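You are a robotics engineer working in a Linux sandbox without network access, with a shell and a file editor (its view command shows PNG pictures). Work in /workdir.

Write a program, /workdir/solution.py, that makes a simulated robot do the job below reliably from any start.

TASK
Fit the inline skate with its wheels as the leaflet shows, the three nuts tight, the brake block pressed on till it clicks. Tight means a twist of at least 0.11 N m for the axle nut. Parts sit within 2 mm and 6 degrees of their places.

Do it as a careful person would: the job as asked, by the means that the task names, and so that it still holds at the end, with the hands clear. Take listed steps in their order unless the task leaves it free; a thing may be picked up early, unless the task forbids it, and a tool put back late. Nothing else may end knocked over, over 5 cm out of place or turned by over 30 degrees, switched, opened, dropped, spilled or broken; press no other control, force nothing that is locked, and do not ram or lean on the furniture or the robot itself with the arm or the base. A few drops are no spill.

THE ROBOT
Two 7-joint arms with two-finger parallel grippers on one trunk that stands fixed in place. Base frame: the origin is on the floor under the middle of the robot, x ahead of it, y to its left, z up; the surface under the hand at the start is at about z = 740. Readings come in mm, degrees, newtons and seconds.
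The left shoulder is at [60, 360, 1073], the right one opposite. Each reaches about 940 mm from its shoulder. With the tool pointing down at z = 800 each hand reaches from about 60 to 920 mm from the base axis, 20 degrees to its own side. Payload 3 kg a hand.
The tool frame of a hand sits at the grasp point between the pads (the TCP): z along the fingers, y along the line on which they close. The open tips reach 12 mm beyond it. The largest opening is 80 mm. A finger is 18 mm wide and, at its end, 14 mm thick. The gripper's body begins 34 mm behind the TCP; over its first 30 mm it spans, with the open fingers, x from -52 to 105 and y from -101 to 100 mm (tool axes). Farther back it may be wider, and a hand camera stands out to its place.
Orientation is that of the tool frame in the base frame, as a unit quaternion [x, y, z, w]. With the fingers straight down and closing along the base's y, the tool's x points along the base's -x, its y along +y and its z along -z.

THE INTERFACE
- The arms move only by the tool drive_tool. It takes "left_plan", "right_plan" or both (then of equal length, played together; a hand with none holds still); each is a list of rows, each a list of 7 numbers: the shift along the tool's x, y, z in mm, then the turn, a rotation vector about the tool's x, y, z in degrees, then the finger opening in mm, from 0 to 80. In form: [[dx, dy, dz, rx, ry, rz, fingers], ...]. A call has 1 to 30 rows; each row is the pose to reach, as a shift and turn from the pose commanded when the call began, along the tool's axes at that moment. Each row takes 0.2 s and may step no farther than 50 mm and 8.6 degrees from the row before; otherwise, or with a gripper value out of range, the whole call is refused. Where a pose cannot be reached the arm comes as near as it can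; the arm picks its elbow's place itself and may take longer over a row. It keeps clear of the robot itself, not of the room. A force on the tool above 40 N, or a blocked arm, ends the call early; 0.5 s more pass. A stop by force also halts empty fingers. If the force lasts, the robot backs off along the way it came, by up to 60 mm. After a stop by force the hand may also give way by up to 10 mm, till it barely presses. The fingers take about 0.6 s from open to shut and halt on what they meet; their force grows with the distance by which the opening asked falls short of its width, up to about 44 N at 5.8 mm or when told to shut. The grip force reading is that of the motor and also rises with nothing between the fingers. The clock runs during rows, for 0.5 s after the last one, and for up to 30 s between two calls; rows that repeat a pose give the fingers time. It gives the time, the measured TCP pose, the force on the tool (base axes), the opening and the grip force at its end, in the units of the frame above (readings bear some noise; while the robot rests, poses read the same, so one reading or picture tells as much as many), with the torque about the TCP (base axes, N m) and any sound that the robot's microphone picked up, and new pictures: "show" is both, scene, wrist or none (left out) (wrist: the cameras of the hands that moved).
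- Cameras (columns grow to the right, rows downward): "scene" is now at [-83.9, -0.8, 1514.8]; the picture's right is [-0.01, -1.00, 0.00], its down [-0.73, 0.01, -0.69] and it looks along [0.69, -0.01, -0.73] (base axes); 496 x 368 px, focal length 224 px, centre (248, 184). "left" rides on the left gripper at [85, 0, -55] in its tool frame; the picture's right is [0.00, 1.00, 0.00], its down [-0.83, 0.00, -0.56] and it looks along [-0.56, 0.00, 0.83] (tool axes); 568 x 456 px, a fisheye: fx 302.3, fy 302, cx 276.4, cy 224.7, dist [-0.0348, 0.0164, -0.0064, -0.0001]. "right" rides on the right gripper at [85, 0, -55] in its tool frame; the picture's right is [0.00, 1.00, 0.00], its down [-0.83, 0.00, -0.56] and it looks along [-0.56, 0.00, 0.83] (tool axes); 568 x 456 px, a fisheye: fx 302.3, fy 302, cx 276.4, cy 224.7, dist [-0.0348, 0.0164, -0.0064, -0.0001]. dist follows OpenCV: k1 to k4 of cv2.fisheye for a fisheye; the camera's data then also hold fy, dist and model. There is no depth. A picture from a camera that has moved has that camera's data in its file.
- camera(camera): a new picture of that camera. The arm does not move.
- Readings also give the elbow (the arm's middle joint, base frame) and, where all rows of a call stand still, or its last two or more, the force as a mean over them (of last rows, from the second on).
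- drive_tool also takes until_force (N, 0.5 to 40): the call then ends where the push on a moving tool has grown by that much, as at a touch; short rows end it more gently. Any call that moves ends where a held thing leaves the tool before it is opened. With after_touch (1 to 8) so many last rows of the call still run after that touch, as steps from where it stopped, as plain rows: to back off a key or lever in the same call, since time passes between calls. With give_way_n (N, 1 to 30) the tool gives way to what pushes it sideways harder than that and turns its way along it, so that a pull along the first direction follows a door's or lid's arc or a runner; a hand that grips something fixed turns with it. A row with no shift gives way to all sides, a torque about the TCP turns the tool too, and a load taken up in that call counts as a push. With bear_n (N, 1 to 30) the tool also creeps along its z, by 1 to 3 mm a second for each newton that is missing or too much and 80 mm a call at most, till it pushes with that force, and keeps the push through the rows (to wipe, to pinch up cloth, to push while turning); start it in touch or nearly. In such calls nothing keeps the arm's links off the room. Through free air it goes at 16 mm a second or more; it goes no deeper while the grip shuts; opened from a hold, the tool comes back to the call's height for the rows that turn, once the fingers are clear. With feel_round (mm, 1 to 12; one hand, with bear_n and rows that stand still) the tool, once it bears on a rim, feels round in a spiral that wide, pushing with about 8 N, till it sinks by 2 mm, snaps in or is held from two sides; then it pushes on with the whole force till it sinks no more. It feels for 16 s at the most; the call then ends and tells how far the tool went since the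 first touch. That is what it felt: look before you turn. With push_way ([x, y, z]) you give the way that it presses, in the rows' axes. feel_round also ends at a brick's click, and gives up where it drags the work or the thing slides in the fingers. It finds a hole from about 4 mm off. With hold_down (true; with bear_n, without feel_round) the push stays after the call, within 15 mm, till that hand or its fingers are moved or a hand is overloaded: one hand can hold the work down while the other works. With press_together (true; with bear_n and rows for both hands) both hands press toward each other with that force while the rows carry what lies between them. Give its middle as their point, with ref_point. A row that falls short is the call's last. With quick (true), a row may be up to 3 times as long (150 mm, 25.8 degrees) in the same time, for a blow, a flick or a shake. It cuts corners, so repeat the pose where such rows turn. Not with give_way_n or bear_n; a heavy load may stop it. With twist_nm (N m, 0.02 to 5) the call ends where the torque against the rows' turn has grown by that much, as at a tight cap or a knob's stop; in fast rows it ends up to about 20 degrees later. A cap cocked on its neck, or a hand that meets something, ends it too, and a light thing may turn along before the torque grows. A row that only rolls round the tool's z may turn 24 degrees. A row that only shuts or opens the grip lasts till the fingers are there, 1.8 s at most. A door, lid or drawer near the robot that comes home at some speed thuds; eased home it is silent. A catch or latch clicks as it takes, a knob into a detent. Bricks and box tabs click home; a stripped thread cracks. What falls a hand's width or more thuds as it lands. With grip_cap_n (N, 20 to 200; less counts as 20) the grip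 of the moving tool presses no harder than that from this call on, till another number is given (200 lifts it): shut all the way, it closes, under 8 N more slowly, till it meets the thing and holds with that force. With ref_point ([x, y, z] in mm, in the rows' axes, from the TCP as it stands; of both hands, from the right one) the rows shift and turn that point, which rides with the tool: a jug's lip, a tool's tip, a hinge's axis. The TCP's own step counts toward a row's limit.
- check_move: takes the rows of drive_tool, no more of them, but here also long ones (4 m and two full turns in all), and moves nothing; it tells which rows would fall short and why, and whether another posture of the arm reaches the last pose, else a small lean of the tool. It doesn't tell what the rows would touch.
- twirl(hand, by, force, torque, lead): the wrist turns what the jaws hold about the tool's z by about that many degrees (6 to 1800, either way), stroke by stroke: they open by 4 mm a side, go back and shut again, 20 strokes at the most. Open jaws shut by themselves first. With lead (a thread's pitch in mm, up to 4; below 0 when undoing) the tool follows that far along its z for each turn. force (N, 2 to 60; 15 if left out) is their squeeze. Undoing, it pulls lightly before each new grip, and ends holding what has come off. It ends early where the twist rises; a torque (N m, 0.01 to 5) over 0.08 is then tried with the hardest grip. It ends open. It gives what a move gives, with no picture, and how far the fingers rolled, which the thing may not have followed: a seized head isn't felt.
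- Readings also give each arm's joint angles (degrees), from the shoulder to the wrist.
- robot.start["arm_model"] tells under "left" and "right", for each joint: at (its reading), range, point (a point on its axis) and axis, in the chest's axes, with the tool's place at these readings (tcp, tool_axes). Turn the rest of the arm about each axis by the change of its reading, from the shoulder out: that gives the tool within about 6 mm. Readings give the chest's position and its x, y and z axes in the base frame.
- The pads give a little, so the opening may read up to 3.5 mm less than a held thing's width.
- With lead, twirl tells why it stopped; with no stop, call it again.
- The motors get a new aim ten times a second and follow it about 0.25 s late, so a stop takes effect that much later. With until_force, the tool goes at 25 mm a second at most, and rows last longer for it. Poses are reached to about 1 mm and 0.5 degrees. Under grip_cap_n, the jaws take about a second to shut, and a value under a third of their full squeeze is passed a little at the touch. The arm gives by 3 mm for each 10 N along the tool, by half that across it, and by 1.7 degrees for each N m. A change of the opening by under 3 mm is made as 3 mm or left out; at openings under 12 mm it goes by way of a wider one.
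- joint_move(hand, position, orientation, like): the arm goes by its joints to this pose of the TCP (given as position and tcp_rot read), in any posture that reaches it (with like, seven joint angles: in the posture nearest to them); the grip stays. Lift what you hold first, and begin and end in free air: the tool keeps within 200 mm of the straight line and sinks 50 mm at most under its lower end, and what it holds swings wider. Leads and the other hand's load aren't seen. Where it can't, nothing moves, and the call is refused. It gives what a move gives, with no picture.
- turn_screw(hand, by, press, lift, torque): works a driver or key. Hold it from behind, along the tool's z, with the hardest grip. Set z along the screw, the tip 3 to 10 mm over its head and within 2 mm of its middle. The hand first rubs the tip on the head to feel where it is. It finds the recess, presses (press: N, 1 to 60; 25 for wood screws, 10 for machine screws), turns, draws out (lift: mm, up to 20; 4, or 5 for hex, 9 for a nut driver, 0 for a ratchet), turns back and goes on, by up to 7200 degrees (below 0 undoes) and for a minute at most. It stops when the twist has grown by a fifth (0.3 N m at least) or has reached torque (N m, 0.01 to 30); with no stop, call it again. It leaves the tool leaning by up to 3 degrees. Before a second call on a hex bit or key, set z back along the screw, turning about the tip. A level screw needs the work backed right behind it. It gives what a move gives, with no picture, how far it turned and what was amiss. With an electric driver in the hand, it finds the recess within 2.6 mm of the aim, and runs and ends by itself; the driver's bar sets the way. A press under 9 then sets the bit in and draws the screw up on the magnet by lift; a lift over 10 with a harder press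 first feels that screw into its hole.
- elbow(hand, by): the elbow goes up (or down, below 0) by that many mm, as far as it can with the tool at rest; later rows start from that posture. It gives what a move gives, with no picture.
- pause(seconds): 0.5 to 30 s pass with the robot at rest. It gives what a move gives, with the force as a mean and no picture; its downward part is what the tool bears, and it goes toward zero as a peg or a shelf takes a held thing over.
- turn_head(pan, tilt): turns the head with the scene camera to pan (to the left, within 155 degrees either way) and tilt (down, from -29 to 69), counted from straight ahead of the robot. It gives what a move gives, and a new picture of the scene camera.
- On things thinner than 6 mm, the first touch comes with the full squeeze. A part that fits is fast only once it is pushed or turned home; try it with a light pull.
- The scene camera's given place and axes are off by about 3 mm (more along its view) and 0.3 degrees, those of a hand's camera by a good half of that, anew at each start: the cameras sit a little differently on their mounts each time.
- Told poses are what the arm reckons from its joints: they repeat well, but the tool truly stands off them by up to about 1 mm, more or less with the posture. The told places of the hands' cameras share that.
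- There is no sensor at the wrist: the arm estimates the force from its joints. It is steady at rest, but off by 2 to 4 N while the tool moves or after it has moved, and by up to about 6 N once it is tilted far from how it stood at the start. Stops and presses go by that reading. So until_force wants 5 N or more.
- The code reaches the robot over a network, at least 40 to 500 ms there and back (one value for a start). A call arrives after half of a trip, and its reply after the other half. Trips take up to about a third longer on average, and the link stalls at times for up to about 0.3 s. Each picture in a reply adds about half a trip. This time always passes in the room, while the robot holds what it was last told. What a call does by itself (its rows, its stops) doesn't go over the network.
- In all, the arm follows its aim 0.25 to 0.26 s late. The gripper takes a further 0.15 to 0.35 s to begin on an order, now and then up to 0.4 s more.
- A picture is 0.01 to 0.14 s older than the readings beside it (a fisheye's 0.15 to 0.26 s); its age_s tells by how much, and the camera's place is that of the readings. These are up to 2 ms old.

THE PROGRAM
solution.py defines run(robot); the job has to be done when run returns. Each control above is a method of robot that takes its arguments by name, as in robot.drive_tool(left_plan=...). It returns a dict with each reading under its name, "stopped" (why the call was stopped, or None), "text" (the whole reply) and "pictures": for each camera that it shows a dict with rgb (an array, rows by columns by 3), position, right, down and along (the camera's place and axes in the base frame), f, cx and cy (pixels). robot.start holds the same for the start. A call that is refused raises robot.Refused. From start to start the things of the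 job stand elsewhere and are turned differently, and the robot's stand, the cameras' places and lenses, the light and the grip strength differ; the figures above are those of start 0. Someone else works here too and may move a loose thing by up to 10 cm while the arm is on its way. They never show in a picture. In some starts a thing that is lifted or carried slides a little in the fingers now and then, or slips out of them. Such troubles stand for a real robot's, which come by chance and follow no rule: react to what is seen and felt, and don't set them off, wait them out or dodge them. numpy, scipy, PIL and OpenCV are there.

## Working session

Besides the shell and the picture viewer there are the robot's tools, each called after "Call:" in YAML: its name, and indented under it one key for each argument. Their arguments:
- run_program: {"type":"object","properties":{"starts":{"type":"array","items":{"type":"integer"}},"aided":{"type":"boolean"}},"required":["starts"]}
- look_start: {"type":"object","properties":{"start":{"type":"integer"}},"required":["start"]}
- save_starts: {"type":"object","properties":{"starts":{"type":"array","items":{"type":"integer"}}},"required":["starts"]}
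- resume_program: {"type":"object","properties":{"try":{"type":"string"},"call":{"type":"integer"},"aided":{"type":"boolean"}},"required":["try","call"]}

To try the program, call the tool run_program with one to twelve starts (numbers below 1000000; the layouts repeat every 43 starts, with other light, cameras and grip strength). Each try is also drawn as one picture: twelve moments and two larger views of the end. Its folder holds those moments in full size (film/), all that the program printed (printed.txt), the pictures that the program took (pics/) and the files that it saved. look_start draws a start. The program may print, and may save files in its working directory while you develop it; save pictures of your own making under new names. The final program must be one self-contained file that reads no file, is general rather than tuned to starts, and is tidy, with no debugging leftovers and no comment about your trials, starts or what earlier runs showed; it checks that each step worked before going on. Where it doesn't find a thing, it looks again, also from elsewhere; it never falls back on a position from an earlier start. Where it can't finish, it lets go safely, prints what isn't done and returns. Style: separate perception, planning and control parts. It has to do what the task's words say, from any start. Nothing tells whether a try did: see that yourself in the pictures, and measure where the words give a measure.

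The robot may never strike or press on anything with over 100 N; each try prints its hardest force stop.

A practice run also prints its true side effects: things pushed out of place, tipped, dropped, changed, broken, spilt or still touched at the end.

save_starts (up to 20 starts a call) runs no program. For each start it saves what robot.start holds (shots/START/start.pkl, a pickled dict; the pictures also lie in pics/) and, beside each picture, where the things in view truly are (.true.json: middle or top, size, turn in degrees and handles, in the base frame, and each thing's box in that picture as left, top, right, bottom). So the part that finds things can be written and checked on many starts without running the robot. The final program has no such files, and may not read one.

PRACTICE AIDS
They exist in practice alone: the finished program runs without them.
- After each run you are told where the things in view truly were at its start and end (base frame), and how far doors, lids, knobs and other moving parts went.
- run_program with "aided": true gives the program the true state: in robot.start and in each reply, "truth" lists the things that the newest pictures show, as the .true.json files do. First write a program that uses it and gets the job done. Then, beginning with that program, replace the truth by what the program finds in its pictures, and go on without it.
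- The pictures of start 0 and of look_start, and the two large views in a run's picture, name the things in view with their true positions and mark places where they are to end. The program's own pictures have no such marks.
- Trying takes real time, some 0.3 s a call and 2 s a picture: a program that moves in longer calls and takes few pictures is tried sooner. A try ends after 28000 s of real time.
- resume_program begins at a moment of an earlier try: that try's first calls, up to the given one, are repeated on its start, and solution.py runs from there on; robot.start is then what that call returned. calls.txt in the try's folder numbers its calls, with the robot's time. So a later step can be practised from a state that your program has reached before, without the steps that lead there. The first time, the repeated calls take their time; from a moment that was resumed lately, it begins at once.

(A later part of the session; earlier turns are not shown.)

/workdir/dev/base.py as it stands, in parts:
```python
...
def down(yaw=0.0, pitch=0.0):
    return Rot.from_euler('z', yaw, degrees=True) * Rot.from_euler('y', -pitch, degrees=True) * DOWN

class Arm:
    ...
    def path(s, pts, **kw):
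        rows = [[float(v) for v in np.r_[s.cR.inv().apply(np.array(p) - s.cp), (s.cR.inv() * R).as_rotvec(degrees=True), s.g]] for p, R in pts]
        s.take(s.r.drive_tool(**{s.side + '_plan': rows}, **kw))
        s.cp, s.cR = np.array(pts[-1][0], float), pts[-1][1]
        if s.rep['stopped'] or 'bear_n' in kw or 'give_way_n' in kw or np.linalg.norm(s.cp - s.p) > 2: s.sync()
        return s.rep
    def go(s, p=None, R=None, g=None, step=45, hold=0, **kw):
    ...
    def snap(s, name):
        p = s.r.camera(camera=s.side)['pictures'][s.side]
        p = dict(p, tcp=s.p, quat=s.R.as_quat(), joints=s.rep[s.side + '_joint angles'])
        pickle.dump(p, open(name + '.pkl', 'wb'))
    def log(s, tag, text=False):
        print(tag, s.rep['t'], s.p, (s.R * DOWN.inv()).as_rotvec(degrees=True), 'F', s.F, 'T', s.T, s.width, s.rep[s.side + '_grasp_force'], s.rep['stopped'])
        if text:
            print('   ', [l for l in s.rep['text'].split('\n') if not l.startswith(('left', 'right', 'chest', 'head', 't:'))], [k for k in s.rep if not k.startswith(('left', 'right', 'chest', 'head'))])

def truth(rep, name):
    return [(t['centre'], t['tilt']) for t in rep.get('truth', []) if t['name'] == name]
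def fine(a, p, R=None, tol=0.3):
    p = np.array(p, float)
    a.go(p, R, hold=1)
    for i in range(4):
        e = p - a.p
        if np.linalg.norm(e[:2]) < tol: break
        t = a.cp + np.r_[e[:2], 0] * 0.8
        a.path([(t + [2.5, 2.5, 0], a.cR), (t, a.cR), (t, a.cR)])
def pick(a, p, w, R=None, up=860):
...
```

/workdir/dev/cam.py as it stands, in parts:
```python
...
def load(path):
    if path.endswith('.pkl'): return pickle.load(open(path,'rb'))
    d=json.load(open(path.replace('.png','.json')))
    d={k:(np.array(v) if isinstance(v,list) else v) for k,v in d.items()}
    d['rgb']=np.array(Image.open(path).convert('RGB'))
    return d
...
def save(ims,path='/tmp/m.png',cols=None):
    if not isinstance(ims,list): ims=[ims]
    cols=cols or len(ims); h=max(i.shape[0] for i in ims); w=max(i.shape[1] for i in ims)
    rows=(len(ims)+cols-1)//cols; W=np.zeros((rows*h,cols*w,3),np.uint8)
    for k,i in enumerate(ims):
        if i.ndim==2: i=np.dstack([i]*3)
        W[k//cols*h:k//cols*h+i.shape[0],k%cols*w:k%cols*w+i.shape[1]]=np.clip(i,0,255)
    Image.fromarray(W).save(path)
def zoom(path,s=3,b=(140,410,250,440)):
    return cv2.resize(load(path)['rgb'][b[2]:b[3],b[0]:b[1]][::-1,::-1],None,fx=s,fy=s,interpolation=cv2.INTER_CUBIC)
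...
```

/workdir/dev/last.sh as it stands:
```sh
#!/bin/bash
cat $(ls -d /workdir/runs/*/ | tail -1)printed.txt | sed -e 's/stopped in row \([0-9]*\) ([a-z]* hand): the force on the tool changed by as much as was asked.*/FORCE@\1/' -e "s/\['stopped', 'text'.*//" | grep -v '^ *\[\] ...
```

```bash
cd /workdir; sed -n '62,100p' solution.py; cat runs/012_start0/printed.txt | tail -20 | cut -c1-250; cd dev; python -c "
from cam import *
save([load('../runs/012_start0/'+n+'.pkl')['rgb'][::-1,::-1] for n in ['whold0','wtouch0','win0','wafter0']],cols=2)"
```

```text
    fine(a, p + [0, 0, 16])
    a.go(a.cp - [0, 0, 16], step=10, hold=1); a.log('pregrip')
    a.go(g=0, hold=1); a.log('grip')
    a.go(a.cp + [0, 0, 12], step=6)
    a.go([*p[:2], up]); a.log('lifted')

def run(robot):
    L, R = Arm(robot, 'left'), Arm(robot, 'right')
    R.go([560, -380, 1000], down())
    for k, y in enumerate((0, -80, 80)):
        pick(L, [495, 225 + 65 * k, 772.3], 22)
        L.go([595, y, 860]); fine(L, [595, y, 849]); L.snap(f'hold{k}')
        L.go(L.cp - [0, 0, 28], step=5, until_force=6); L.log('touch')
        for i in range(3):
            L.go(hold=9, bear_n=28); L.log('bear', 1)
        L.snap(f'in{k}')
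        L.go(g=32, hold=1); L.log('open')
        L.go([595, y, 860]); L.snap(f'after{k}')
    for k, y in enumerate((0, -80, 80)):
        pick(L, [615, 225 + 65 * k, 773.3], 13)
        L.go([595, y, 860]); fine(L, [595, y, 850]); L.snap(f'shold{k}')
        L.go(L.cp - [0, 0, 42], step=5, until_force=6); L.log('touch')
        L.go(hold=9, bear_n=12); L.log('bear', 1)
        L.snap(f'sin{k}')
        L.go(g=24, hold=1); L.log('open')
        L.go([595, y, 860]); L.snap(f'safter{k}')
    L.go([520, 300, 950])
    k, y, w = 0, 0, (725, -290)
    pick(R, [*w, 769], 60)
    R.go([595, y, 865]); fine(R, [595, y, 855]); R.snap(f'whold{k}')
    R.go(R.cp - [0, 0, 50], step=5, until_force=6); R.log('touch')
    R.snap(f'wtouch{k}')
    for f in (10, 20, 28):
        R.go(hold=6, bear_n=f); R.log('bear', 1)
    R.snap(f'win{k}')
    R.go(g=66, hold=1); R.log('open')
    R.go([595, y, 870]); R.snap(f'wafter{k}')
    [] ['stopped', 'text', 't', 'truth', 'pictures']
open 143.9 [595.1 -80.4 810.1] [ 0.11 -0.11  0.  ] F [1.7 0.6 2.3] T [-0.08  0.05 -0.06] 24.1 0.1 None
pregrip 150.2 [615.4 354.8 774.4] [ 0.11 -0.11  0.  ] F [ 0.2 -0.2  1. ] T [ 0.02 -0.11  0.06] 27.0 0.0 None
grip 151.6 [615.5 354.8 774.4] [ 0.11 -0.11  0.  ] F [0.4 0.  1. ] T [ 0.01 -0.1   0.05] 11.8 43.8 None
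lifted 153.6 [615.1 355.3 861. ] [0.11 0.   0.  ] F [1.6 0.8 1.7] T [-0.16  0.1  -0.1 ] 11.8 44.1 None
touch 164.4 [594.9  79.8 812. ] [ 0.11 -0.11  0.  ] F [0.6 0.1 2.7] T [-0.19 -0.13  0.06] 11.8 43.8 stopped in row 9 (left hand): the force on the tool changed by as much as was asked; the commanded pose now lies on the row's line, as far along as th
bear 167.0 [595.4  79.5 812. ] [ 0.   -0.34  0.  ] F [-0.8  2.4 12.9] T [-0.2  -0.08  0.08] 11.8 44.4 None
    [] ['stopped', 'text', 't', 'truth', 'pictures']
open 169.1 [595.3  79.6 811.9] [ 0.11 -0.11  0.  ] F [ 0.9 -0.1  2.1] T [-0.15 -0.1   0.01] 24.1 0.0 None
pregrip 181.8 [ 725.  -290.3  769.1] [0. 0. 0.] F [-0.1 -0.6  1. ] T [0.14 0.14 0.  ] 74.0 0.0 None
grip 183.7 [ 725.1 -290.2  769.1] [0. 0. 0.] F [-0.2 -0.6  1. ] T [0.14 0.14 0.  ] 58.5 43.4 None
lifted 185.7 [ 725.3 -290.3  860.3] [0.   0.11 0.  ] F [ 0.3 -0.1 -0.3] T [ 0.07  0.08 -0.16] 58.5 43.8 None
touch 191.8 [595.1   0.4 813.2] [0. 0. 0.] F [-0.9 -0.5  0.1] T [ 0.09 -0.14  0.03] 58.5 43.9 stopped in row 10 (right hand): the force on the tool changed by as much as was asked; the commanded pose now lies on the row's line, as far along as the to
bear 194.1 [595.3   0.4 807.8] [0.11 0.   0.11] F [-2.5 -0.6  7.5] T [-0.1   0.17  0.09] 58.5 43.6 None
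    [] ['stopped', 'text', 't', 'truth', 'pictures']
bear 196.1 [595.6   0.6 807.7] [ 0.11 -0.23  0.  ] F [-6.5 -3.3 19.3] T [-0.21  0.17  0.04] 58.5 43.8 None
    [] ['stopped', 'text', 't', 'truth', 'pictures']
bear 198.1 [596.2   0.8 807.5] [ 0.23 -0.34  0.  ] F [-7.3 -3.6 26.2] T [-0.18  0.22 -0.02] 58.5 43.9 None
    [] ['stopped', 'text', 't', 'truth', 'pictures']
open 200.0 [596.9   0.5 807.7] [ 0.11 -0.34  0.  ] F [-1.3  1.   1. ] T [ 0.04 -0.09 -0.03] 65.5 0.1 None
```

View /tmp/m.png

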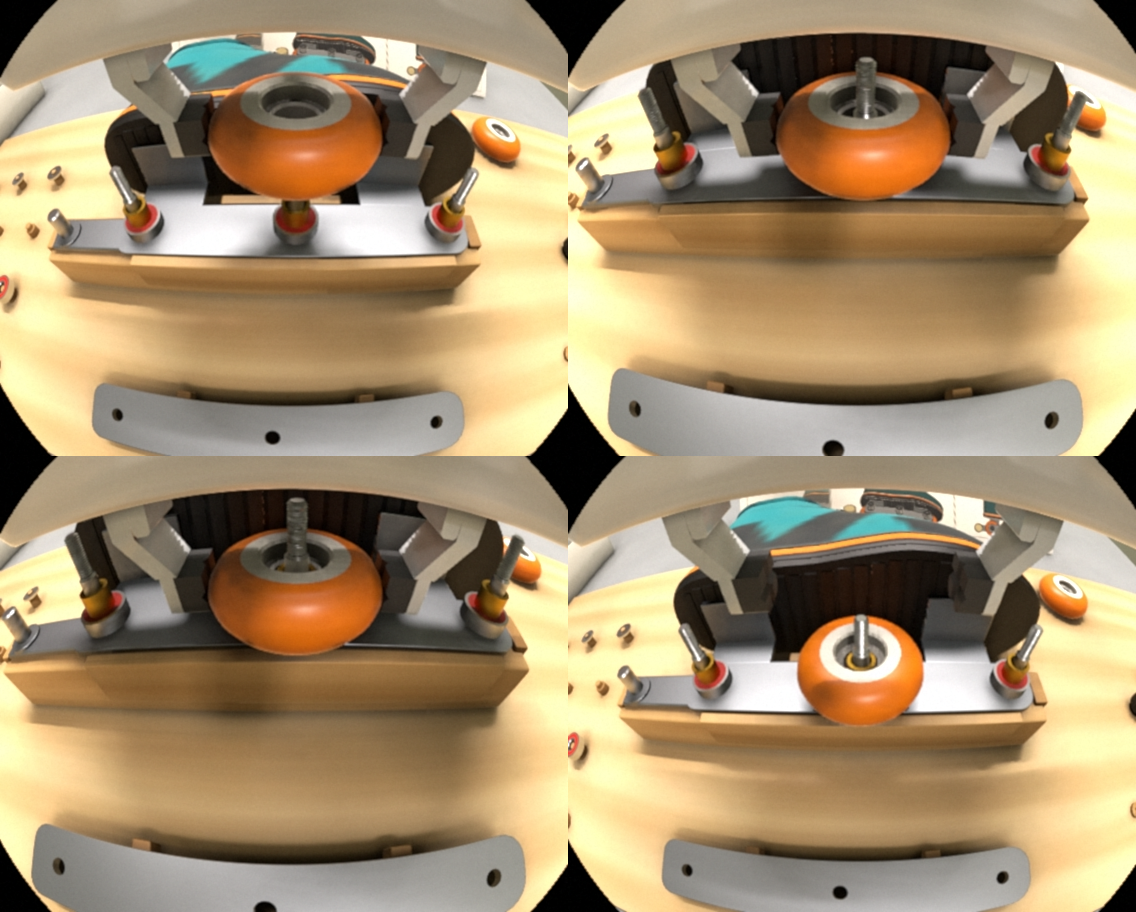

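View /workdir/runs/012_start0/film.png

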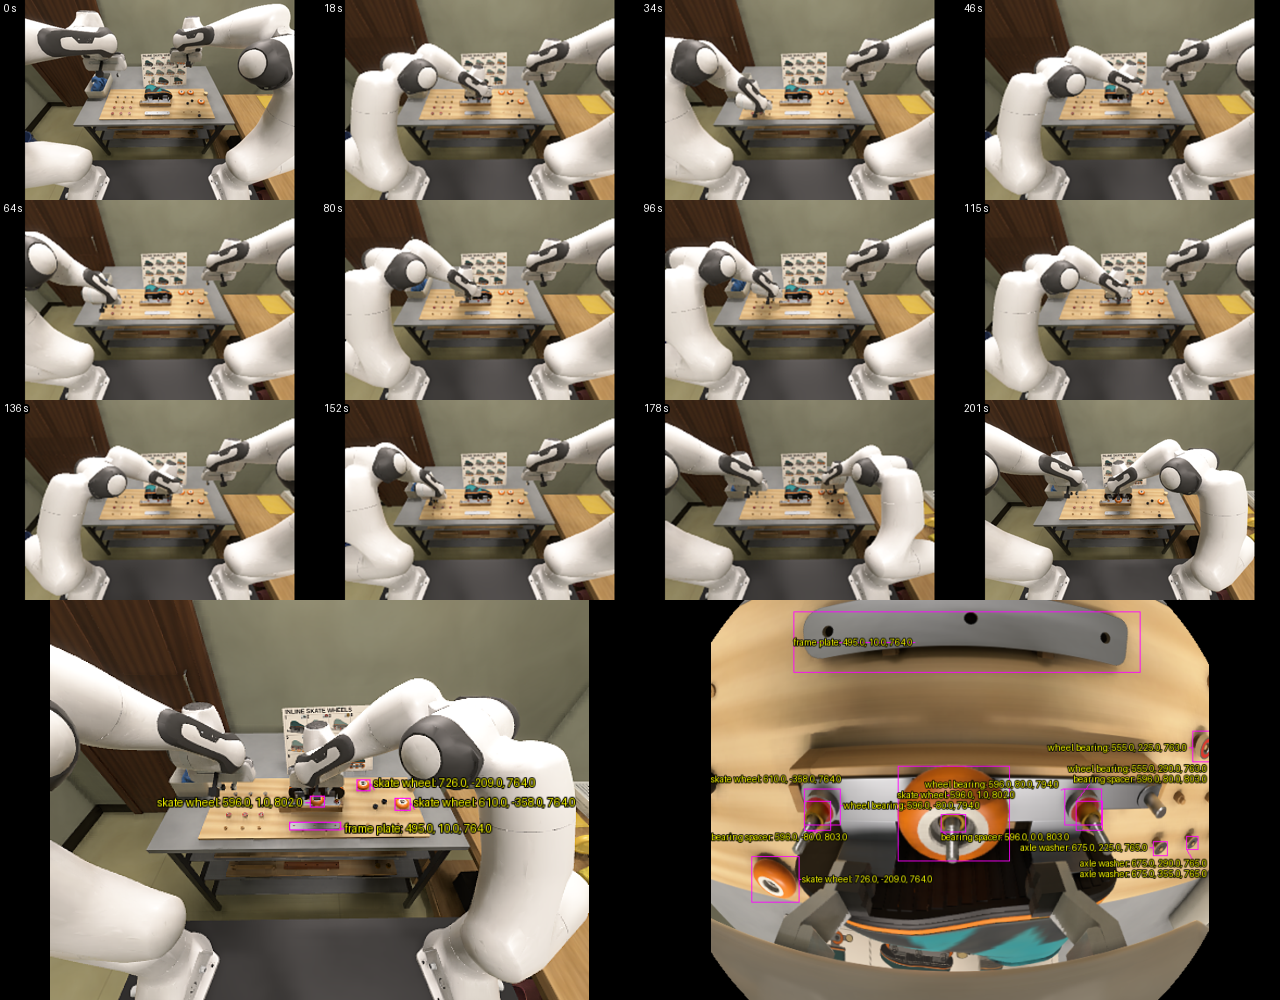

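```bash
cd /workdir; cat dev/base.py > solution.py; cat >> solution.py <<'EOF'

def run(robot):
    L, R = Arm(robot, 'left'), Arm(robot, 'right')
    R.cR = down()
    for k, (y, w) in enumerate(((80, (726, -209)), (-80, (610, -358)))):
        R.go([R.cp[0], R.cp[1], 900])
        R.go([*w, 900])
        pick(R, [*w, 769], 60, up=890)
        R.go([596, y, 890]); fine(R, [596, y, 855]); R.snap(f'whold{k}')
        R.go(R.cp - [0, 0, 30], step=10)
        R.go(R.cp - [0, 0, 20], step=5, until_force=6); R.log('touch')
        R.snap(f'wtouch{k}')
        for f in (15,):
            R.go(hold=8, bear_n=f); R.log('bear', 1)
        R.snap(f'win{k}')
        R.go(g=65, hold=1); R.log('open')
        R.go([596, y, 870]); R.snap(f'wafter{k}')
        print(truth(R.rep, 'skate wheel'))
    R.go([560, -380, 1000], down())
    for k, y in enumerate((0, -80, 80)):
        pick(L, [555, 225 + 65 * k, 773], 22)
        L.go([596, y, 860]); fine(L, [596, y, 850]); L.snap(f'hold{k}')
        L.go(L.cp - [0, 0, 34], step=5, until_force=6); L.log('touch')
        for i in range(2):
            L.go(hold=9, bear_n=28); L.log('bear', 1)
        L.snap(f'in{k}')
        L.go(g=32, hold=1); L.log('open')
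        L.go([596, y, 860]); L.snap(f'after{k}')
        print(truth(robot.camera(camera='left'), 'wheel bearing'))
        if k == 0:
            L.go(g=12, hold=1); L.log('narrow')
            L.go([596, y, 835]); 
            L.go(L.cp - [0, 0, 14], step=4, until_force=6); L.log('touch')
            for i in range(2):
                L.go(hold=6, bear_n=28); L.log('bear', 1)
            L.snap(f'push{k}')
            L.go([596, y, 860]); L.snap(f'pushed{k}')
            print(truth(robot.camera(camera='left'), 'wheel bearing'))
    L.go([520, 300, 950])
EOF
```

```text
(no output)
```

Call:
resume_program:
  try: "runs/012_start0"
  call: 146
  aided: true

```text
start 0: the program ran to its end; ended at 360 s after 123 calls; force stops 0; side effects: none; picture: runs/013_start0/film.png
truly, at the start (base frame, mm): wheel bearing middle [495.0, 225.0, 763.0], turned -90.0 degrees; wheel bearing middle [555.0, 225.0, 763.0], turned -90.0 degrees; bearing spacer middle [615.0, 225.0, 765.0], turned -90.0 degrees; skate wheel middle [726.0, -209.0, 764.0], turned 179.0 degrees; axle washer middle [675.0, 225.0, 765.0], turned -90.0 degrees; wheel bearing middle [495.0, 290.0, 763.0], turned -90.0 degrees; wheel bearing middle [555.0, 290.0, 763.0], turned -90.0 degrees; bearing spacer middle [615.0, 290.0, 765.0], turned -90.0 degrees; skate wheel middle [725.0, -290.0, 764.0], turned -90.0 degrees; axle washer middle [675.0, 290.0, 765.0], turned -90.0 degrees; wheel bearing middle [495.0, 355.0, 763.0], turned -90.0 degrees; wheel bearing middle [555.0, 355.0, 763.0], turned -90.0 degrees; bearing spacer middle [615.0, 355.0, 765.0], turned -90.0 degrees; skate wheel middle [610.0, -358.0, 764.0], turned -125.0 degrees; axle washer middle [675.0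, 355.0, 765.0], turned -90.0 degrees; frame plate middle [495.0, 10.0, 764.0], turned -90.0 degrees
truly, at the end (base frame, mm): wheel bearing middle [597.0, -1.0, 811.0], turned -91.0 degrees; skate wheel middle [597.0, 79.0, 802.0], turned 179.0 degrees; axle washer middle [675.0, 225.0, 765.0], turned -90.0 degrees; wheel bearing middle [597.0, -80.0, 816.0], turned -91.0 degrees; skate wheel middle [597.0, 0.0, 802.0], turned -90.0 degrees; axle washer middle [675.0, 290.0, 765.0], turned -90.0 degrees; wheel bearing middle [597.0, 80.0, 816.0], turned -90.0 degrees; bearing spacer middle [597.0, 80.0, 803.0], turned -90.0 degrees; skate wheel middle [596.0, -81.0, 802.0], turned -126.0 degrees; axle washer middle [675.0, 355.0, 765.0], turned -90.0 degrees; frame plate middle [495.0, 10.0, 764.0], turned -90.0 degrees; axle nut middle [470.0, -311.0, 760.0], turned -97.0 degrees; axle nut middle [624.0, -286.0, 760.0], turned 18.0 degrees; axle nut middle [596.0, -243.0, 760.0], turned 64.0 degrees; brake block middle [707.0, -424.0, 764.0], turned -40.0 degrees; inline skate middle [670.0, 16.0, 799.0], turned -90.0 degrees
.2 [596.9  -0.5 826.3] [ 0.11 -0.23  0.  ] F [-9.3  6.7 29.1] T [0.   0.07 0.1 ] 11.8 0.1 None
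    [] ['stopped', 'text', 't', 'truth', 'pictures']
bear 299.2 [597.   -0.6 826.3] [ 0.11 -0.23  0.  ] F [-9.2  6.6 29. ] T [-0.01  0.07  0.09] 11.8 0.1 None
    [] ['stopped', 'text', 't', 'truth', 'pictures']
[([597.0, 0.0, 811.0], 1), ([555.0, 290.0, 763.0], 0)]
pregrip 305.0 [555.1 290.4 772.6] [-0.11  0.23 -0.11] F [0.8 0.9 1.6] T [-0.15 -0.04  0.03] 35.5 0.0 None
grip 306.4 [555.1 290.4 772.7] [-0.11  0.23 -0.11] F [0.9 1.  1.9] T [-0.15 -0.04  0.04] 20.7 43.5 None
lifted 308.5 [555.1 290.2 859.5] [-0.11  0.34  0.  ] F [ 1.7 -0.1  0.3] T [-0.04  0.04 -0.11] 20.7 44.0 None
touch 314.1 [596.1 -79.8 826.1] [-0.11  0.23 -0.11] F [2.3 0.  3.2] T [-0.19  0.13  0.15] 20.7 43.9 stopped in row 7 (left hand): the force on the tool changed by as much as was asked; the commanded pose now lies on the row's line, as far along as the tool got
bear 316.7 [596.9 -80.6 826. ] [-0.34  0.11  0.  ] F [-3.8  5.3 28. ] T [-0.1   0.33  0.13] 20.7 43.7 None
    [] ['stopped', 'text', 't', 'truth', 'pictures']
bear 319.3 [596.9 -80.7 825.9] [-0.34  0.    0.  ] F [-3.6  4.9 27.9] T [-0.09  0.33  0.13] 20.7 44.2 None
    [] ['stopped', 'text', 't', 'truth', 'pictures']
open 321.9 [596.9 -80.6 826.2] [-0.11  0.23  0.  ] F [1.6 0.6 2.8] T [-0.19  0.08  0.05] 31.8 0.5 None
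[([597.0, 0.0, 811.0], 1), ([597.0, -80.0, 816.0], 3)]
pregrip 334.6 [554.3 355.4 774.1] [-0.23 -0.11 -0.11] F [ 0.6 -1.1  3. ] T [-0.11 -0.14  0.05] 35.5 0.1 None
grip 336.0 [554.4 355.4 774.2] [-0.23 -0.11 -0.11] F [ 0.6 -0.9  3.1] T [-0.12 -0.15  0.06] 20.7 43.6 None
lifted 338.9 [554.  354.8 860.2] [-0.23 -0.11 -0.11] F [2.  0.  0.8] T [-0.18 -0.05  0.  ] 20.7 44.2 None
touch 349.3 [595.6  79.7 826.9] [ 0.   -0.11  0.  ] F [1.5 0.8 1.2] T [-0.19  0.    0.03] 20.7 44.2 stopped in row 7 (left hand): the force on the tool changed by as much as was asked; the commanded pose now lies on the row's line, as far along as the tool got
bear 351.9 [596.5  79.5 826.2] [ 0.   -0.11  0.  ] F [-8.6  6.8 28.5] T [-0.11  0.24  0.  ] 20.7 43.9 None
    [] ['stopped', 'text', 't', 'truth', 'pictures']
bear 354.6 [596.6  79.5 826.2] [ 0.   -0.11  0.  ] F [-8.3  4.8 28.1] T [-0.13  0.23  0.  ] 20.7 44.1 None
    [] ['stopped', 'text', 't', 'truth', 'pictures']
open 357.1 [596.6  79.4 826.4] [0. 0. 0.] F [0.8 0.7 1. ] T [-0.2  -0.05  0.01] 31.8 0.1 None
[([597.0, -1.0, 811.0], 1), ([597.0, -80.0, 816.0], 3), ([597.0, 80.0, 816.0], 8)]
```

```bash
cd /workdir; bash dev/last.sh | cut -c1-200; cd dev; python -c "
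from cam import *
save([zoom('../runs/013_start0/'+n+'.pkl',2) for n in ['hold0','in0','after0','push0','pushed0','in1','after1','in2','after2']],cols=3)"; tail -5 ../runs/013_start0/calls.txt
```

```text
pregrip 212.7 [ 725.5 -209.7  768.9] [0.11 0.   0.  ] F [-0.2  0.5  0. ] T [ 0.05  0.12 -0.08] 73.6 0.1 None
grip 214.6 [ 725.5 -209.7  769. ] [0.11 0.   0.  ] F [-0.3  0.6  0. ] T [ 0.04  0.13 -0.1 ] 58.5 44.7 None
lifted 217.1 [ 726.9 -209.1  889.7] [0.11 0.11 0.  ] F [-0.1  1.1 -1.7] T [-0.01  0.1  -0.05] 58.5 44.1 None
touch 228.3 [596.1  80.3 807.8] [0.11 0.   0.  ] F [-1.   1.1  0.3] T [-0.09 -0.05  0.08] 58.5 43.9 FORCE@4
bear 231.0 [596.2  80.4 807.7] [0.23 0.   0.  ] F [-6.5 -3.6 13.6] T [-0.13  0.04  0.09] 58.5 43.9 None
open 233.2 [596.2  80.3 807.6] [0.11 0.11 0.  ] F [-1.1  1.   0.3] T [-0.14 -0.06  0.  ] 64.8 0.0 None
[([597.0, 80.0, 802.0], 1), ([596.0, 1.0, 802.0], 1), ([610.0, -358.0, 764.0], 0)]
pregrip 244.3 [ 610.5 -358.1  769.5] [0.11 0.11 0.  ] F [-0.8  0.2  0.3] T [ 0.08 -0.01  0.03] 73.6 0.1 None
grip 246.0 [ 610.5 -358.2  769.4] [0.11 0.11 0.  ] F [-0.9  0.2  0.2] T [0.1  0.   0.03] 57.7 43.8 None
lifted 248.2 [ 610.  -357.5  891.2] [0.11 0.11 0.  ] F [-0.6  1.2 -1.4] T [-0.09  0.03 -0.16] 57.7 44.3 None
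touch 254.2 [596.1 -80.1 813.2] [0. 0. 0.] F [-0.9 -0.6 -0.5] T [ 0.18  0.01 -0.21] 57.7 43.8 FORCE@4
bear 256.8 [596.3 -80.  808.1] [0. 0. 0.] F [-6.1 -2.9 13.1] T [0.05 0.14 0.02] 57.7 44.0 None
open 259.0 [596.2 -80.  808.1] [0. 0. 0.] F [-0.4  0.1  0.7] T [ 0.09  0.06 -0.08] 64.8 0.1 None
[([597.0, 80.0, 802.0], 1), ([596.0, 1.0, 802.0], 1), ([596.0, -80.0, 802.0], 1)]
pregrip 271.7 [555.2 224.6 773.3] [ 0.11 -0.11  0.  ] F [ 1.3 -0.4  2.3] T [-0.06  0.1   0.  ] 35.9 0.0 None
grip 273.1 [555.2 224.7 773.3] [ 0.11 -0.11  0.  ] F [ 1.3 -0.4  2.2] T [-0.05  0.1   0.  ] 20.7 44.5 None
lifted 275.2 [555.  224.5 859.2] [0.11 0.   0.  ] F [ 1.8 -0.7  1.5] T [-0.07  0.04 -0.03] 20.7 43.8 None
touch 282.7 [596.5  -0.3 826.1] [ 0.11 -0.11  0.  ] F [2.1 0.4 3.1] T [-0.21  0.01  0.12] 20.7 44.1 FORCE@7
bear 285.3 [596.5  -0.3 825.9] [ 0.   -0.23  0.  ] F [-5.2  6.8 28.4] T [-0.11  0.23  0.12] 20.7 44.2 None
bear 288.0 [596.6  -0.4 825.9] [ 0.   -0.23  0.  ] F [-4.9  6.7 27.9] T [-0.1   0.24  0.11] 20.7 44.4 None
open 290.5 [596.5  -0.4 826. ] [ 0.11 -0.11  0.  ] F [1.7 0.2 2.5] T [-0.23  0.04  0.03] 31.8 0.0 None
[([597.0, 0.0, 815.0], 4), ([555.0, 290.0, 763.0], 0)]
narrow 292.9 [595.2   0.5 847.5] [ 0.11 -0.11  0.  ] F [ 0.4 -0.8  0.2] T [-0.08 -0.15 -0.09] 11.8 0.0 None
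touch 295.2 [596.5  -0.3 829.9] [ 0.11 -0.11  0.  ] F [ 0.7 -0.4  2.3] T [-0.15 -0.07  0.05] 11.8 0.1 FORCE@4
bear 297.2 [596.9  -0.5 826.3] [ 0.11 -0.23  0.  ] F [-9.3  6.7 29.1] T [0.   0.07 0.1 ] 11.8 0.1 None
bear 299.2 [597.   -0.6 826.3] [ 0.11 -0.23  0.  ] F [-9.2  6.6 29. ] T [-0.01  0.07  0.09] 11.8 0.1 None
[([597.0, 0.0, 811.0], 1), ([555.0, 290.0, 763.0], 0)]
pregrip 305.0 [555.1 290.4 772.6] [-0.11  0.23 -0.11] F [0.8 0.9 1.6] T [-0.15 -0.04  0.03] 35.5 0.0 None
grip 306.4 [555.1 290.4 772.7] [-0.11  0.23 -0.11] F [0.9 1.  1.9] T [-0.15 -0.04  0.04] 20.7 43.5 None
lifted 308.5 [555.1 290.2 859.5] [-0.11  0.34  0.  ] F [ 1.7 -0.1  0.3] T [-0.04  0.04 -0.11] 20.7 44.0 None
touch 314.1 [596.1 -79.8 826.1] [-0.11  0.23 -0.11] F [2.3 0.  3.2] T [-0.19  0.13  0.15] 20.7 43.9 FORCE@7
bear 316.7 [596.9 -80.6 826. ] [-0.34  0.11  0.  ] F [-3.8  5.3 28. ] T [-0.1   0.33  0.13] 20.7 43.7 None
bear 319.3 [596.9 -80.7 825.9] [-0.34  0.    0.  ] F [-3.6  4.9 27.9] T [-0.09  0.33  0.13] 20.7 44.2 None
open 321.9 [596.9 -80.6 826.2] [-0.11  0.23  0.  ] F [1.6 0.6 2.8] T [-0.19  0.08  0.05] 31.8 0.5 None
[([597.0, 0.0, 811.0], 1), ([597.0, -80.0, 816.0], 3)]
pregrip 334.6 [554.3 355.4 774.1] [-0.23 -0.11 -0.11] F [ 0.6 -1.1  3. ] T [-0.11 -0.14  0.05] 35.5 0.1 None
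grip 336.0 [554.4 355.4 774.2] [-0.23 -0.11 -0.11] F [ 0.6 -0.9  3.1] T [-0.12 -0.15  0.06] 20.7 43.6 None
lifted 338.9 [554.  354.8 860.2] [-0.23 -0.11 -0.11] F [2.  0.  0.8] T [-0.18 -0.05  0.  ] 20.7 44.2 None
touch 349.3 [595.6  79.7 826.9] [ 0.   -0.11  0.  ] F [1.5 0.8 1.2] T [-0.19  0.    0.03] 20.7 44.2 FORCE@7
bear 351.9 [596.5  79.5 826.2] [ 0.   -0.11  0.  ] F [-8.6  6.8 28.5] T [-0.11  0.24  0.  ] 20.7 43.9 None
bear 354.6 [596.6  79.5 826.2] [ 0.   -0.11  0.  ] F [-8.3  4.8 28.1] T [-0.13  0.23  0.  ] 20.7 44.1 None
open 357.1 [596.6  79.4 826.4] [0. 0. 0.] F [0.8 0.7 1. ] T [-0.2  -0.05  0.01] 31.8 0.1 None
[([597.0, -1.0, 811.0], 1), ([597.0, -80.0, 816.0], 3), ([597.0, 80.0, 816.0], 8)]
265 357.1 s drive_tool
266 357.9 s drive_tool
267 358.0 s camera
268 358.2 s camera
269 360.1 s drive_tool
```

View /tmp/m.png

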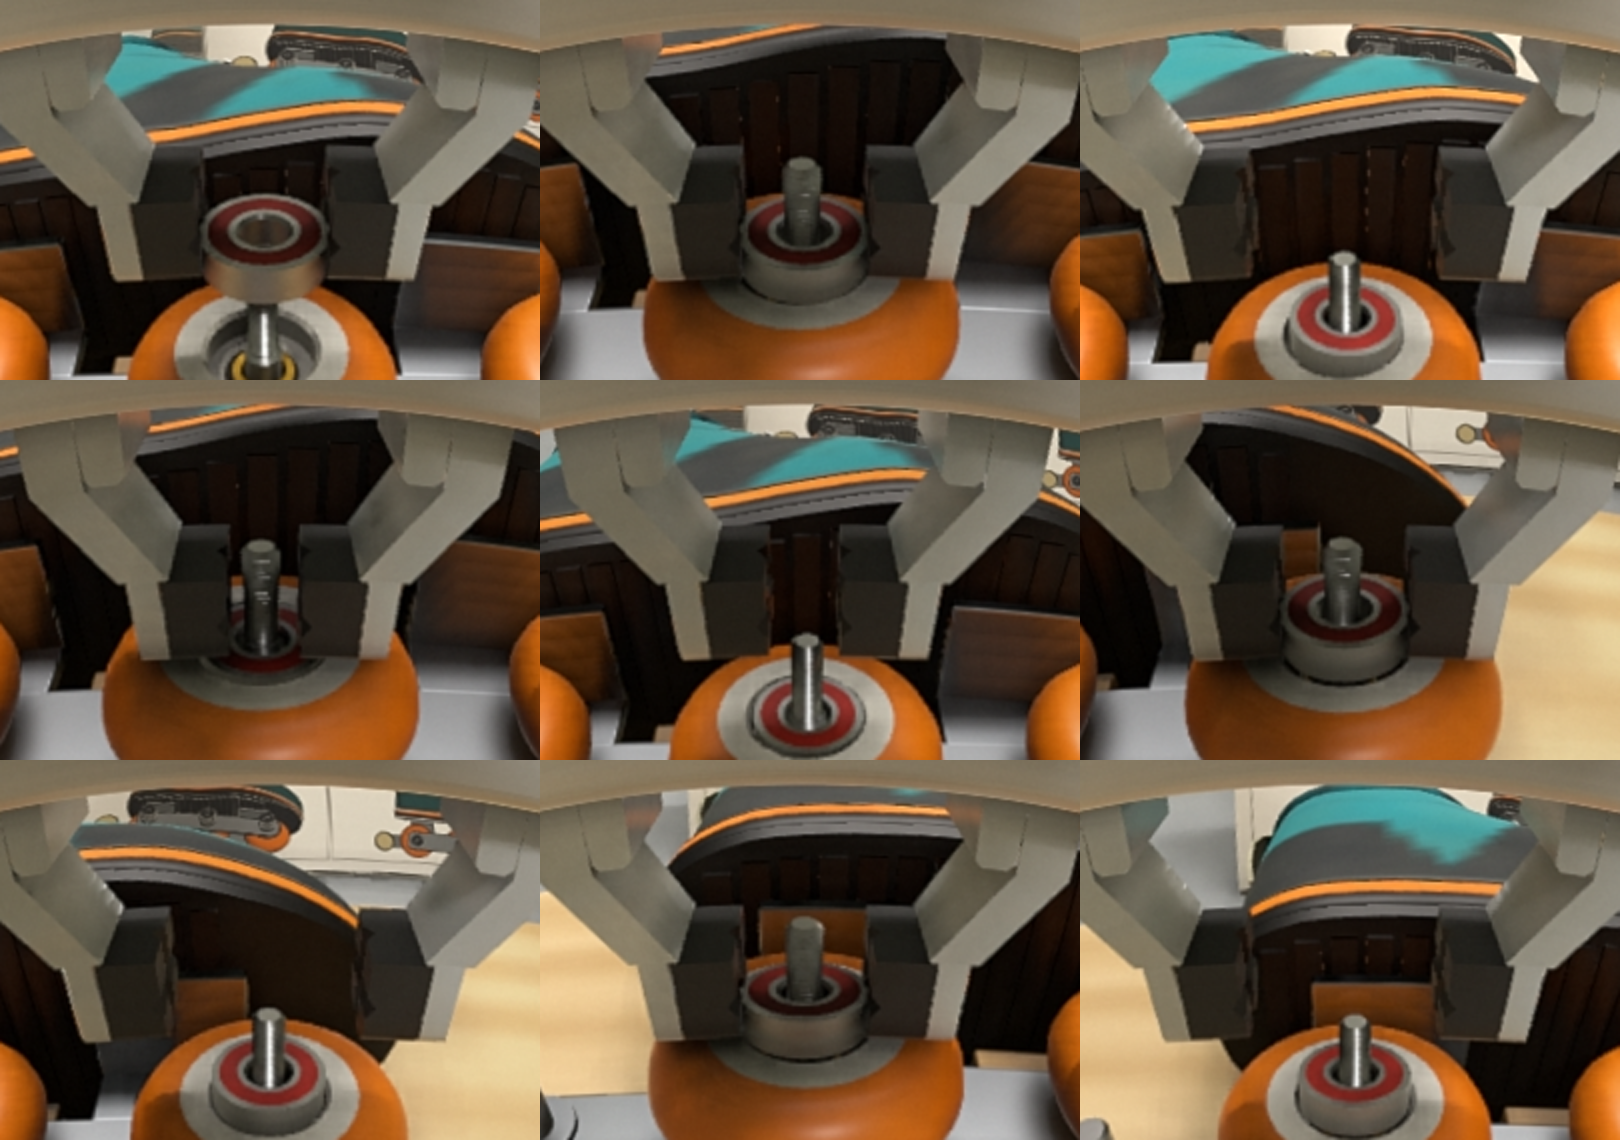

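```bash
cd /workdir; cat dev/base.py > solution.py; cat >> solution.py <<'EOF'

def run(robot):
    L, R = Arm(robot, 'left'), Arm(robot, 'right')
    L.cR = R.cR = down()
    for k, y in enumerate((80, -80)):
        L.go([597, y, 860], g=12)
        fine(L, [597, y, 845])
        L.go(L.cp - [0, 0, 20], step=5, until_force=6); L.log('touch')
        u = np.array([60 - 597, 360 - y, 0.]); u /= np.linalg.norm(u)
        if k == 0:
            L.path([(L.cp + u * 1.8 * min(1, i / 4), L.cR) for i in range(1, 10)], bear_n=28); L.log('bear', 1)
        else:
            L.go(hold=8, bear_n=28, give_way_n=3); L.log('bear', 1)
        L.go([597, y, 860]); L.snap(f'pushed{k}')
        print(truth(robot.camera(camera='left'), 'wheel bearing'))
    L.go([520, 300, 950])
    R.go([496, 10, 880], down(90), g=50); R.log('over'); R.snap('pover')
    R.go([496, 10, 820]); R.snap('pover2')
    pick(R, [496, 10, 772.5], 32, down(90), up=860); R.snap('phold')
    print(truth(robot.camera(camera='right'), 'frame plate'))
    fine(R, [597, 0, 850]); R.snap('pabove'); R.log('above')
    for i in range(5):
        R.go(R.cp - [0, 0, 5], step=2.5, until_force=5); R.log('down'); R.snap(f'pdown{i}')
        if R.rep['stopped']: break
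    R.go(g=38, hold=1); R.log('open'); R.snap('popen')
    R.go([597, 0, 880]); R.snap('pafter')
    print(truth(robot.camera(camera='right'), 'frame plate'))
    R.go([597, 0, 880], down()); R.snap('pafter2')
EOF
```

```text
(no output)
```

Call:
resume_program:
  try: "runs/013_start0"
  call: 269
  aided: true

```text
start 0: the program ran to its end; ended at 419 s after 58 calls; force stops 1, the hardest at 65 N; side effects: none; picture: runs/014_start0/film.png
truly, at the start (base frame, mm): wheel bearing middle [495.0, 225.0, 763.0], turned -90.0 degrees; wheel bearing middle [555.0, 225.0, 763.0], turned -90.0 degrees; bearing spacer middle [615.0, 225.0, 765.0], turned -90.0 degrees; skate wheel middle [726.0, -209.0, 764.0], turned 179.0 degrees; axle washer middle [675.0, 225.0, 765.0], turned -90.0 degrees; wheel bearing middle [495.0, 290.0, 763.0], turned -90.0 degrees; wheel bearing middle [555.0, 290.0, 763.0], turned -90.0 degrees; bearing spacer middle [615.0, 290.0, 765.0], turned -90.0 degrees; skate wheel middle [725.0, -290.0, 764.0], turned -90.0 degrees; axle washer middle [675.0, 290.0, 765.0], turned -90.0 degrees; wheel bearing middle [495.0, 355.0, 763.0], turned -90.0 degrees; wheel bearing middle [555.0, 355.0, 763.0], turned -90.0 degrees; bearing spacer middle [615.0, 355.0, 765.0], turned -90.0 degrees; skate wheel middle [610.0, -358.0, 764.0], turned -125.0 degrees; axle washer middle [675.0, 355.0, 765.0], turned -90.0 degrees; frame plate middle [495.0, 10.0, 764.0], turned -90.0 degrees
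truly, at the end (base frame, mm): wheel bearing middle [597.0, 0.0, 811.0], turned -92.0 degrees; skate wheel middle [597.0, 80.0, 802.0], turned 179.0 degrees; axle washer middle [676.0, 225.0, 765.0], turned -90.0 degrees; wheel bearing middle [597.0, -80.0, 811.0], turned -91.0 degrees; skate wheel middle [597.0, 1.0, 802.0], turned -91.0 degrees; axle washer middle [676.0, 290.0, 765.0], turned -90.0 degrees; wheel bearing middle [597.0, 80.0, 811.0], turned -89.0 degrees; skate wheel middle [597.0, -80.0, 802.0], turned -126.0 degrees; axle washer middle [676.0, 355.0, 765.0], turned -90.0 degrees; frame plate middle [597.0, 0.0, 817.0], turned -90.0 degrees; axle nut middle [624.0, -286.0, 760.0], turned 18.0 degrees; axle nut middle [596.0, -243.0, 760.0], turned 64.0 degrees; brake block middle [707.0, -424.0, 764.0], turned -40.0 degrees; inline skate middle [671.0, 17.0, 799.0], turned -90.0 degrees; skate parts board middle [621.0, 10.0, 764.0], turned -90.0 degrees; inline skate leaflet middle [937.0, -60.0, 873.0], turned -86.0 degrees
y as much as was asked; the commanded pose now lies on the row's line, as far along as the tool got
bear 371.8 [596.3  79.5 826.3] [-0.23 -0.46  0.11] F [-6.2  1.9 28. ] T [ 0.14  0.16 -0.05] 11.8 0.4 None
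    [] ['stopped', 'text', 't', 'truth', 'pictures']
[([597.0, -1.0, 811.0], 1), ([596.0, -81.0, 794.0], 1), ([597.0, -81.0, 816.0], 3), ([596.0, 79.0, 794.0], 1), ([597.0, 79.0, 811.0], 1)]
touch 378.2 [597.  -79.9 830.5] [-0.11 -0.11  0.11] F [0.6 0.3 2.4] T [-0.11 -0.13  0.18] 11.8 0.0 stopped in row 4 (left hand): the force on the tool changed by as much as was asked; the commanded pose now lies on the row's line, as far along as the tool got
bear 380.6 [597.  -80.1 826.3] [-0.57 -0.57  0.11] F [ 0.   0.8 26.8] T [-0.12  0.01  0.12] 11.8 0.6 None
    [] ['stopped', 'text', 't', 'truth', 'pictures']
[([596.0, 0.0, 811.0], 1), ([596.0, -80.0, 794.0], 1), ([596.0, -80.0, 811.0], 0), ([597.0, 80.0, 794.0], 1), ([597.0, 80.0, 811.0], 1)]
over 387.3 [495.4  10.3 880.2] [-0.13  0.25 90.16] F [-1.1  0.3  0.1] T [ 0.07 -0.19 -0.09] 50.0 0.1 None
pregrip 397.5 [495.3  10.2 775.3] [-2.41 -2.29 89.33] F [-1.5 -0.1 -0.3] T [ 0.   -0.04 -0.25] 45.9 0.0 stopped in row 3 (right hand): the force on the tool passed its limit at 65 N (the readings are from after the stop); the commanded pose is now the measured one
grip 398.9 [495.2  10.4 775.8] [-2.16 -2.16 89.49] F [-2.1  0.5  1.6] T [-0.09 -0.09 -0.2 ] 31.4 44.2 None
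lifted 401.0 [496.7   9.8 859.5] [-2.16 -1.91 89.5 ] F [-1.7  0.8  0.9] T [-0.13 -0.01 -0.21] 31.4 44.1 None
[([497.0, 9.0, 848.0], 0)]
above 406.4 [597.   -0.1 850.1] [-2.16 -2.16 89.49] F [ 0.   0.2 -1.8] T [ 0.12  0.14 -0.15] 31.4 43.6 None
down 407.6 [596.9   0.2 843.7] [-2.16 -2.16 89.49] F [-0.8 -0.2 -1.3] T [ 0.21 -0.06  0.  ] 31.4 44.4 None
down 408.9 [596.7   0.2 839.4] [-2.16 -2.16 89.49] F [-2.3 -0.5  0. ] T [ 0.06 -0.21 -0.05] 31.4 44.4 None
down 410.0 [596.6   0.2 834.2] [-2.16 -2.16 89.49] F [-2.7 -0.9  0.7] T [ 0.1  -0.22 -0.08] 31.4 44.2 None
down 411.3 [596.5   0.1 829.2] [-2.16 -2.16 89.49] F [-1.8 -0.4  0.2] T [ 0.05 -0.11 -0.02] 31.4 44.2 None
down 412.6 [596.9   0.2 828.7] [-2.16 -2.16 89.49] F [-1.5  0.   0.7] T [ 0.01 -0.08 -0.06] 31.4 44.5 stopped in row 2 (right hand): the force on the tool changed by as much as was asked; the commanded pose now lies on the row's line, as far along as the tool got
open 414.2 [596.4   0.3 828.9] [-2.16 -2.16 89.49] F [-3.9  0.3  2.1] T [ 0.05 -0.14 -0.08] 38.1 0.1 None
[([597.0, 0.0, 817.0], 1)]
```

```bash
cd /workdir; bash dev/last.sh | cut -c1-200; ls runs/014_start0; tail -1 runs/014_start0/calls.txt
```

```text
touch 369.3 [597.1  80.2 832.4] [-0.11 -0.11  0.11] F [ 1.7 -1.1  1.9] T [0.05 0.05 0.02] 11.8 0.0 FORCE@4
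bear 371.8 [596.3  79.5 826.3] [-0.23 -0.46  0.11] F [-6.2  1.9 28. ] T [ 0.14  0.16 -0.05] 11.8 0.4 None
[([597.0, -1.0, 811.0], 1), ([596.0, -81.0, 794.0], 1), ([597.0, -81.0, 816.0], 3), ([596.0, 79.0, 794.0], 1), ([597.0, 79.0, 811.0], 1)]
touch 378.2 [597.  -79.9 830.5] [-0.11 -0.11  0.11] F [0.6 0.3 2.4] T [-0.11 -0.13  0.18] 11.8 0.0 FORCE@4
bear 380.6 [597.  -80.1 826.3] [-0.57 -0.57  0.11] F [ 0.   0.8 26.8] T [-0.12  0.01  0.12] 11.8 0.6 None
[([596.0, 0.0, 811.0], 1), ([596.0, -80.0, 794.0], 1), ([596.0, -80.0, 811.0], 0), ([597.0, 80.0, 794.0], 1), ([597.0, 80.0, 811.0], 1)]
over 387.3 [495.4  10.3 880.2] [-0.13  0.25 90.16] F [-1.1  0.3  0.1] T [ 0.07 -0.19 -0.09] 50.0 0.1 None
pregrip 397.5 [495.3  10.2 775.3] [-2.41 -2.29 89.33] F [-1.5 -0.1 -0.3] T [ 0.   -0.04 -0.25] 45.9 0.0 stopped in row 3 (right hand): the force on the tool passed its limit at 65 N (the readings are 
grip 398.9 [495.2  10.4 775.8] [-2.16 -2.16 89.49] F [-2.1  0.5  1.6] T [-0.09 -0.09 -0.2 ] 31.4 44.2 None
lifted 401.0 [496.7   9.8 859.5] [-2.16 -1.91 89.5 ] F [-1.7  0.8  0.9] T [-0.13 -0.01 -0.21] 31.4 44.1 None
[([497.0, 9.0, 848.0], 0)]
above 406.4 [597.   -0.1 850.1] [-2.16 -2.16 89.49] F [ 0.   0.2 -1.8] T [ 0.12  0.14 -0.15] 31.4 43.6 None
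down 407.6 [596.9   0.2 843.7] [-2.16 -2.16 89.49] F [-0.8 -0.2 -1.3] T [ 0.21 -0.06  0.  ] 31.4 44.4 None
down 408.9 [596.7   0.2 839.4] [-2.16 -2.16 89.49] F [-2.3 -0.5  0. ] T [ 0.06 -0.21 -0.05] 31.4 44.4 None
down 410.0 [596.6   0.2 834.2] [-2.16 -2.16 89.49] F [-2.7 -0.9  0.7] T [ 0.1  -0.22 -0.08] 31.4 44.2 None
down 411.3 [596.5   0.1 829.2] [-2.16 -2.16 89.49] F [-1.8 -0.4  0.2] T [ 0.05 -0.11 -0.02] 31.4 44.2 None
down 412.6 [596.9   0.2 828.7] [-2.16 -2.16 89.49] F [-1.5  0.   0.7] T [ 0.01 -0.08 -0.06] 31.4 44.5 FORCE@2
open 414.2 [596.4   0.3 828.9] [-2.16 -2.16 89.49] F [-3.9  0.3  2.1] T [ 0.05 -0.14 -0.08] 38.1 0.1 None
[([597.0, 0.0, 817.0], 1)]
calls.txt
film
film.png
pabove.pkl
pafter.pkl
pafter2.pkl
pdown0.pkl
pdown1.pkl
pdown2.pkl
pdown3.pkl
pdown4.pkl
phold.pkl
pics
popen.pkl
pover.pkl
pover2.pkl
printed.txt
pushed0.pkl
pushed1.pkl
solution.py
327 419.1 s camera
```

```bash
cd /workdir/dev; python -c "
from cam import *
save([load('../runs/014_start0/'+n+'.pkl')['rgb'][::-1,::-1] for n in ['pover2','phold','pabove','pdown2','pdown4','pafter2']],cols=3)
from scipy.spatial.transform import Rotation as Rot
p=load('../runs/014_start0/phold.pkl'); print(Rot.from_quat(p['quat']).as_matrix().round(3))
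"; ls ../runs/014_start0/film
```

```text
[[-0.009 -0.999  0.045]
 [-1.     0.008 -0.003]
 [ 0.003 -0.045 -0.999]]
00_201s.png
01_213s.png
02_238s.png
03_251s.png
04_266s.png
05_281s.png
06_314s.png
07_331s.png
08_349s.png
09_368s.png
10_408s.png
11_419s.png
```

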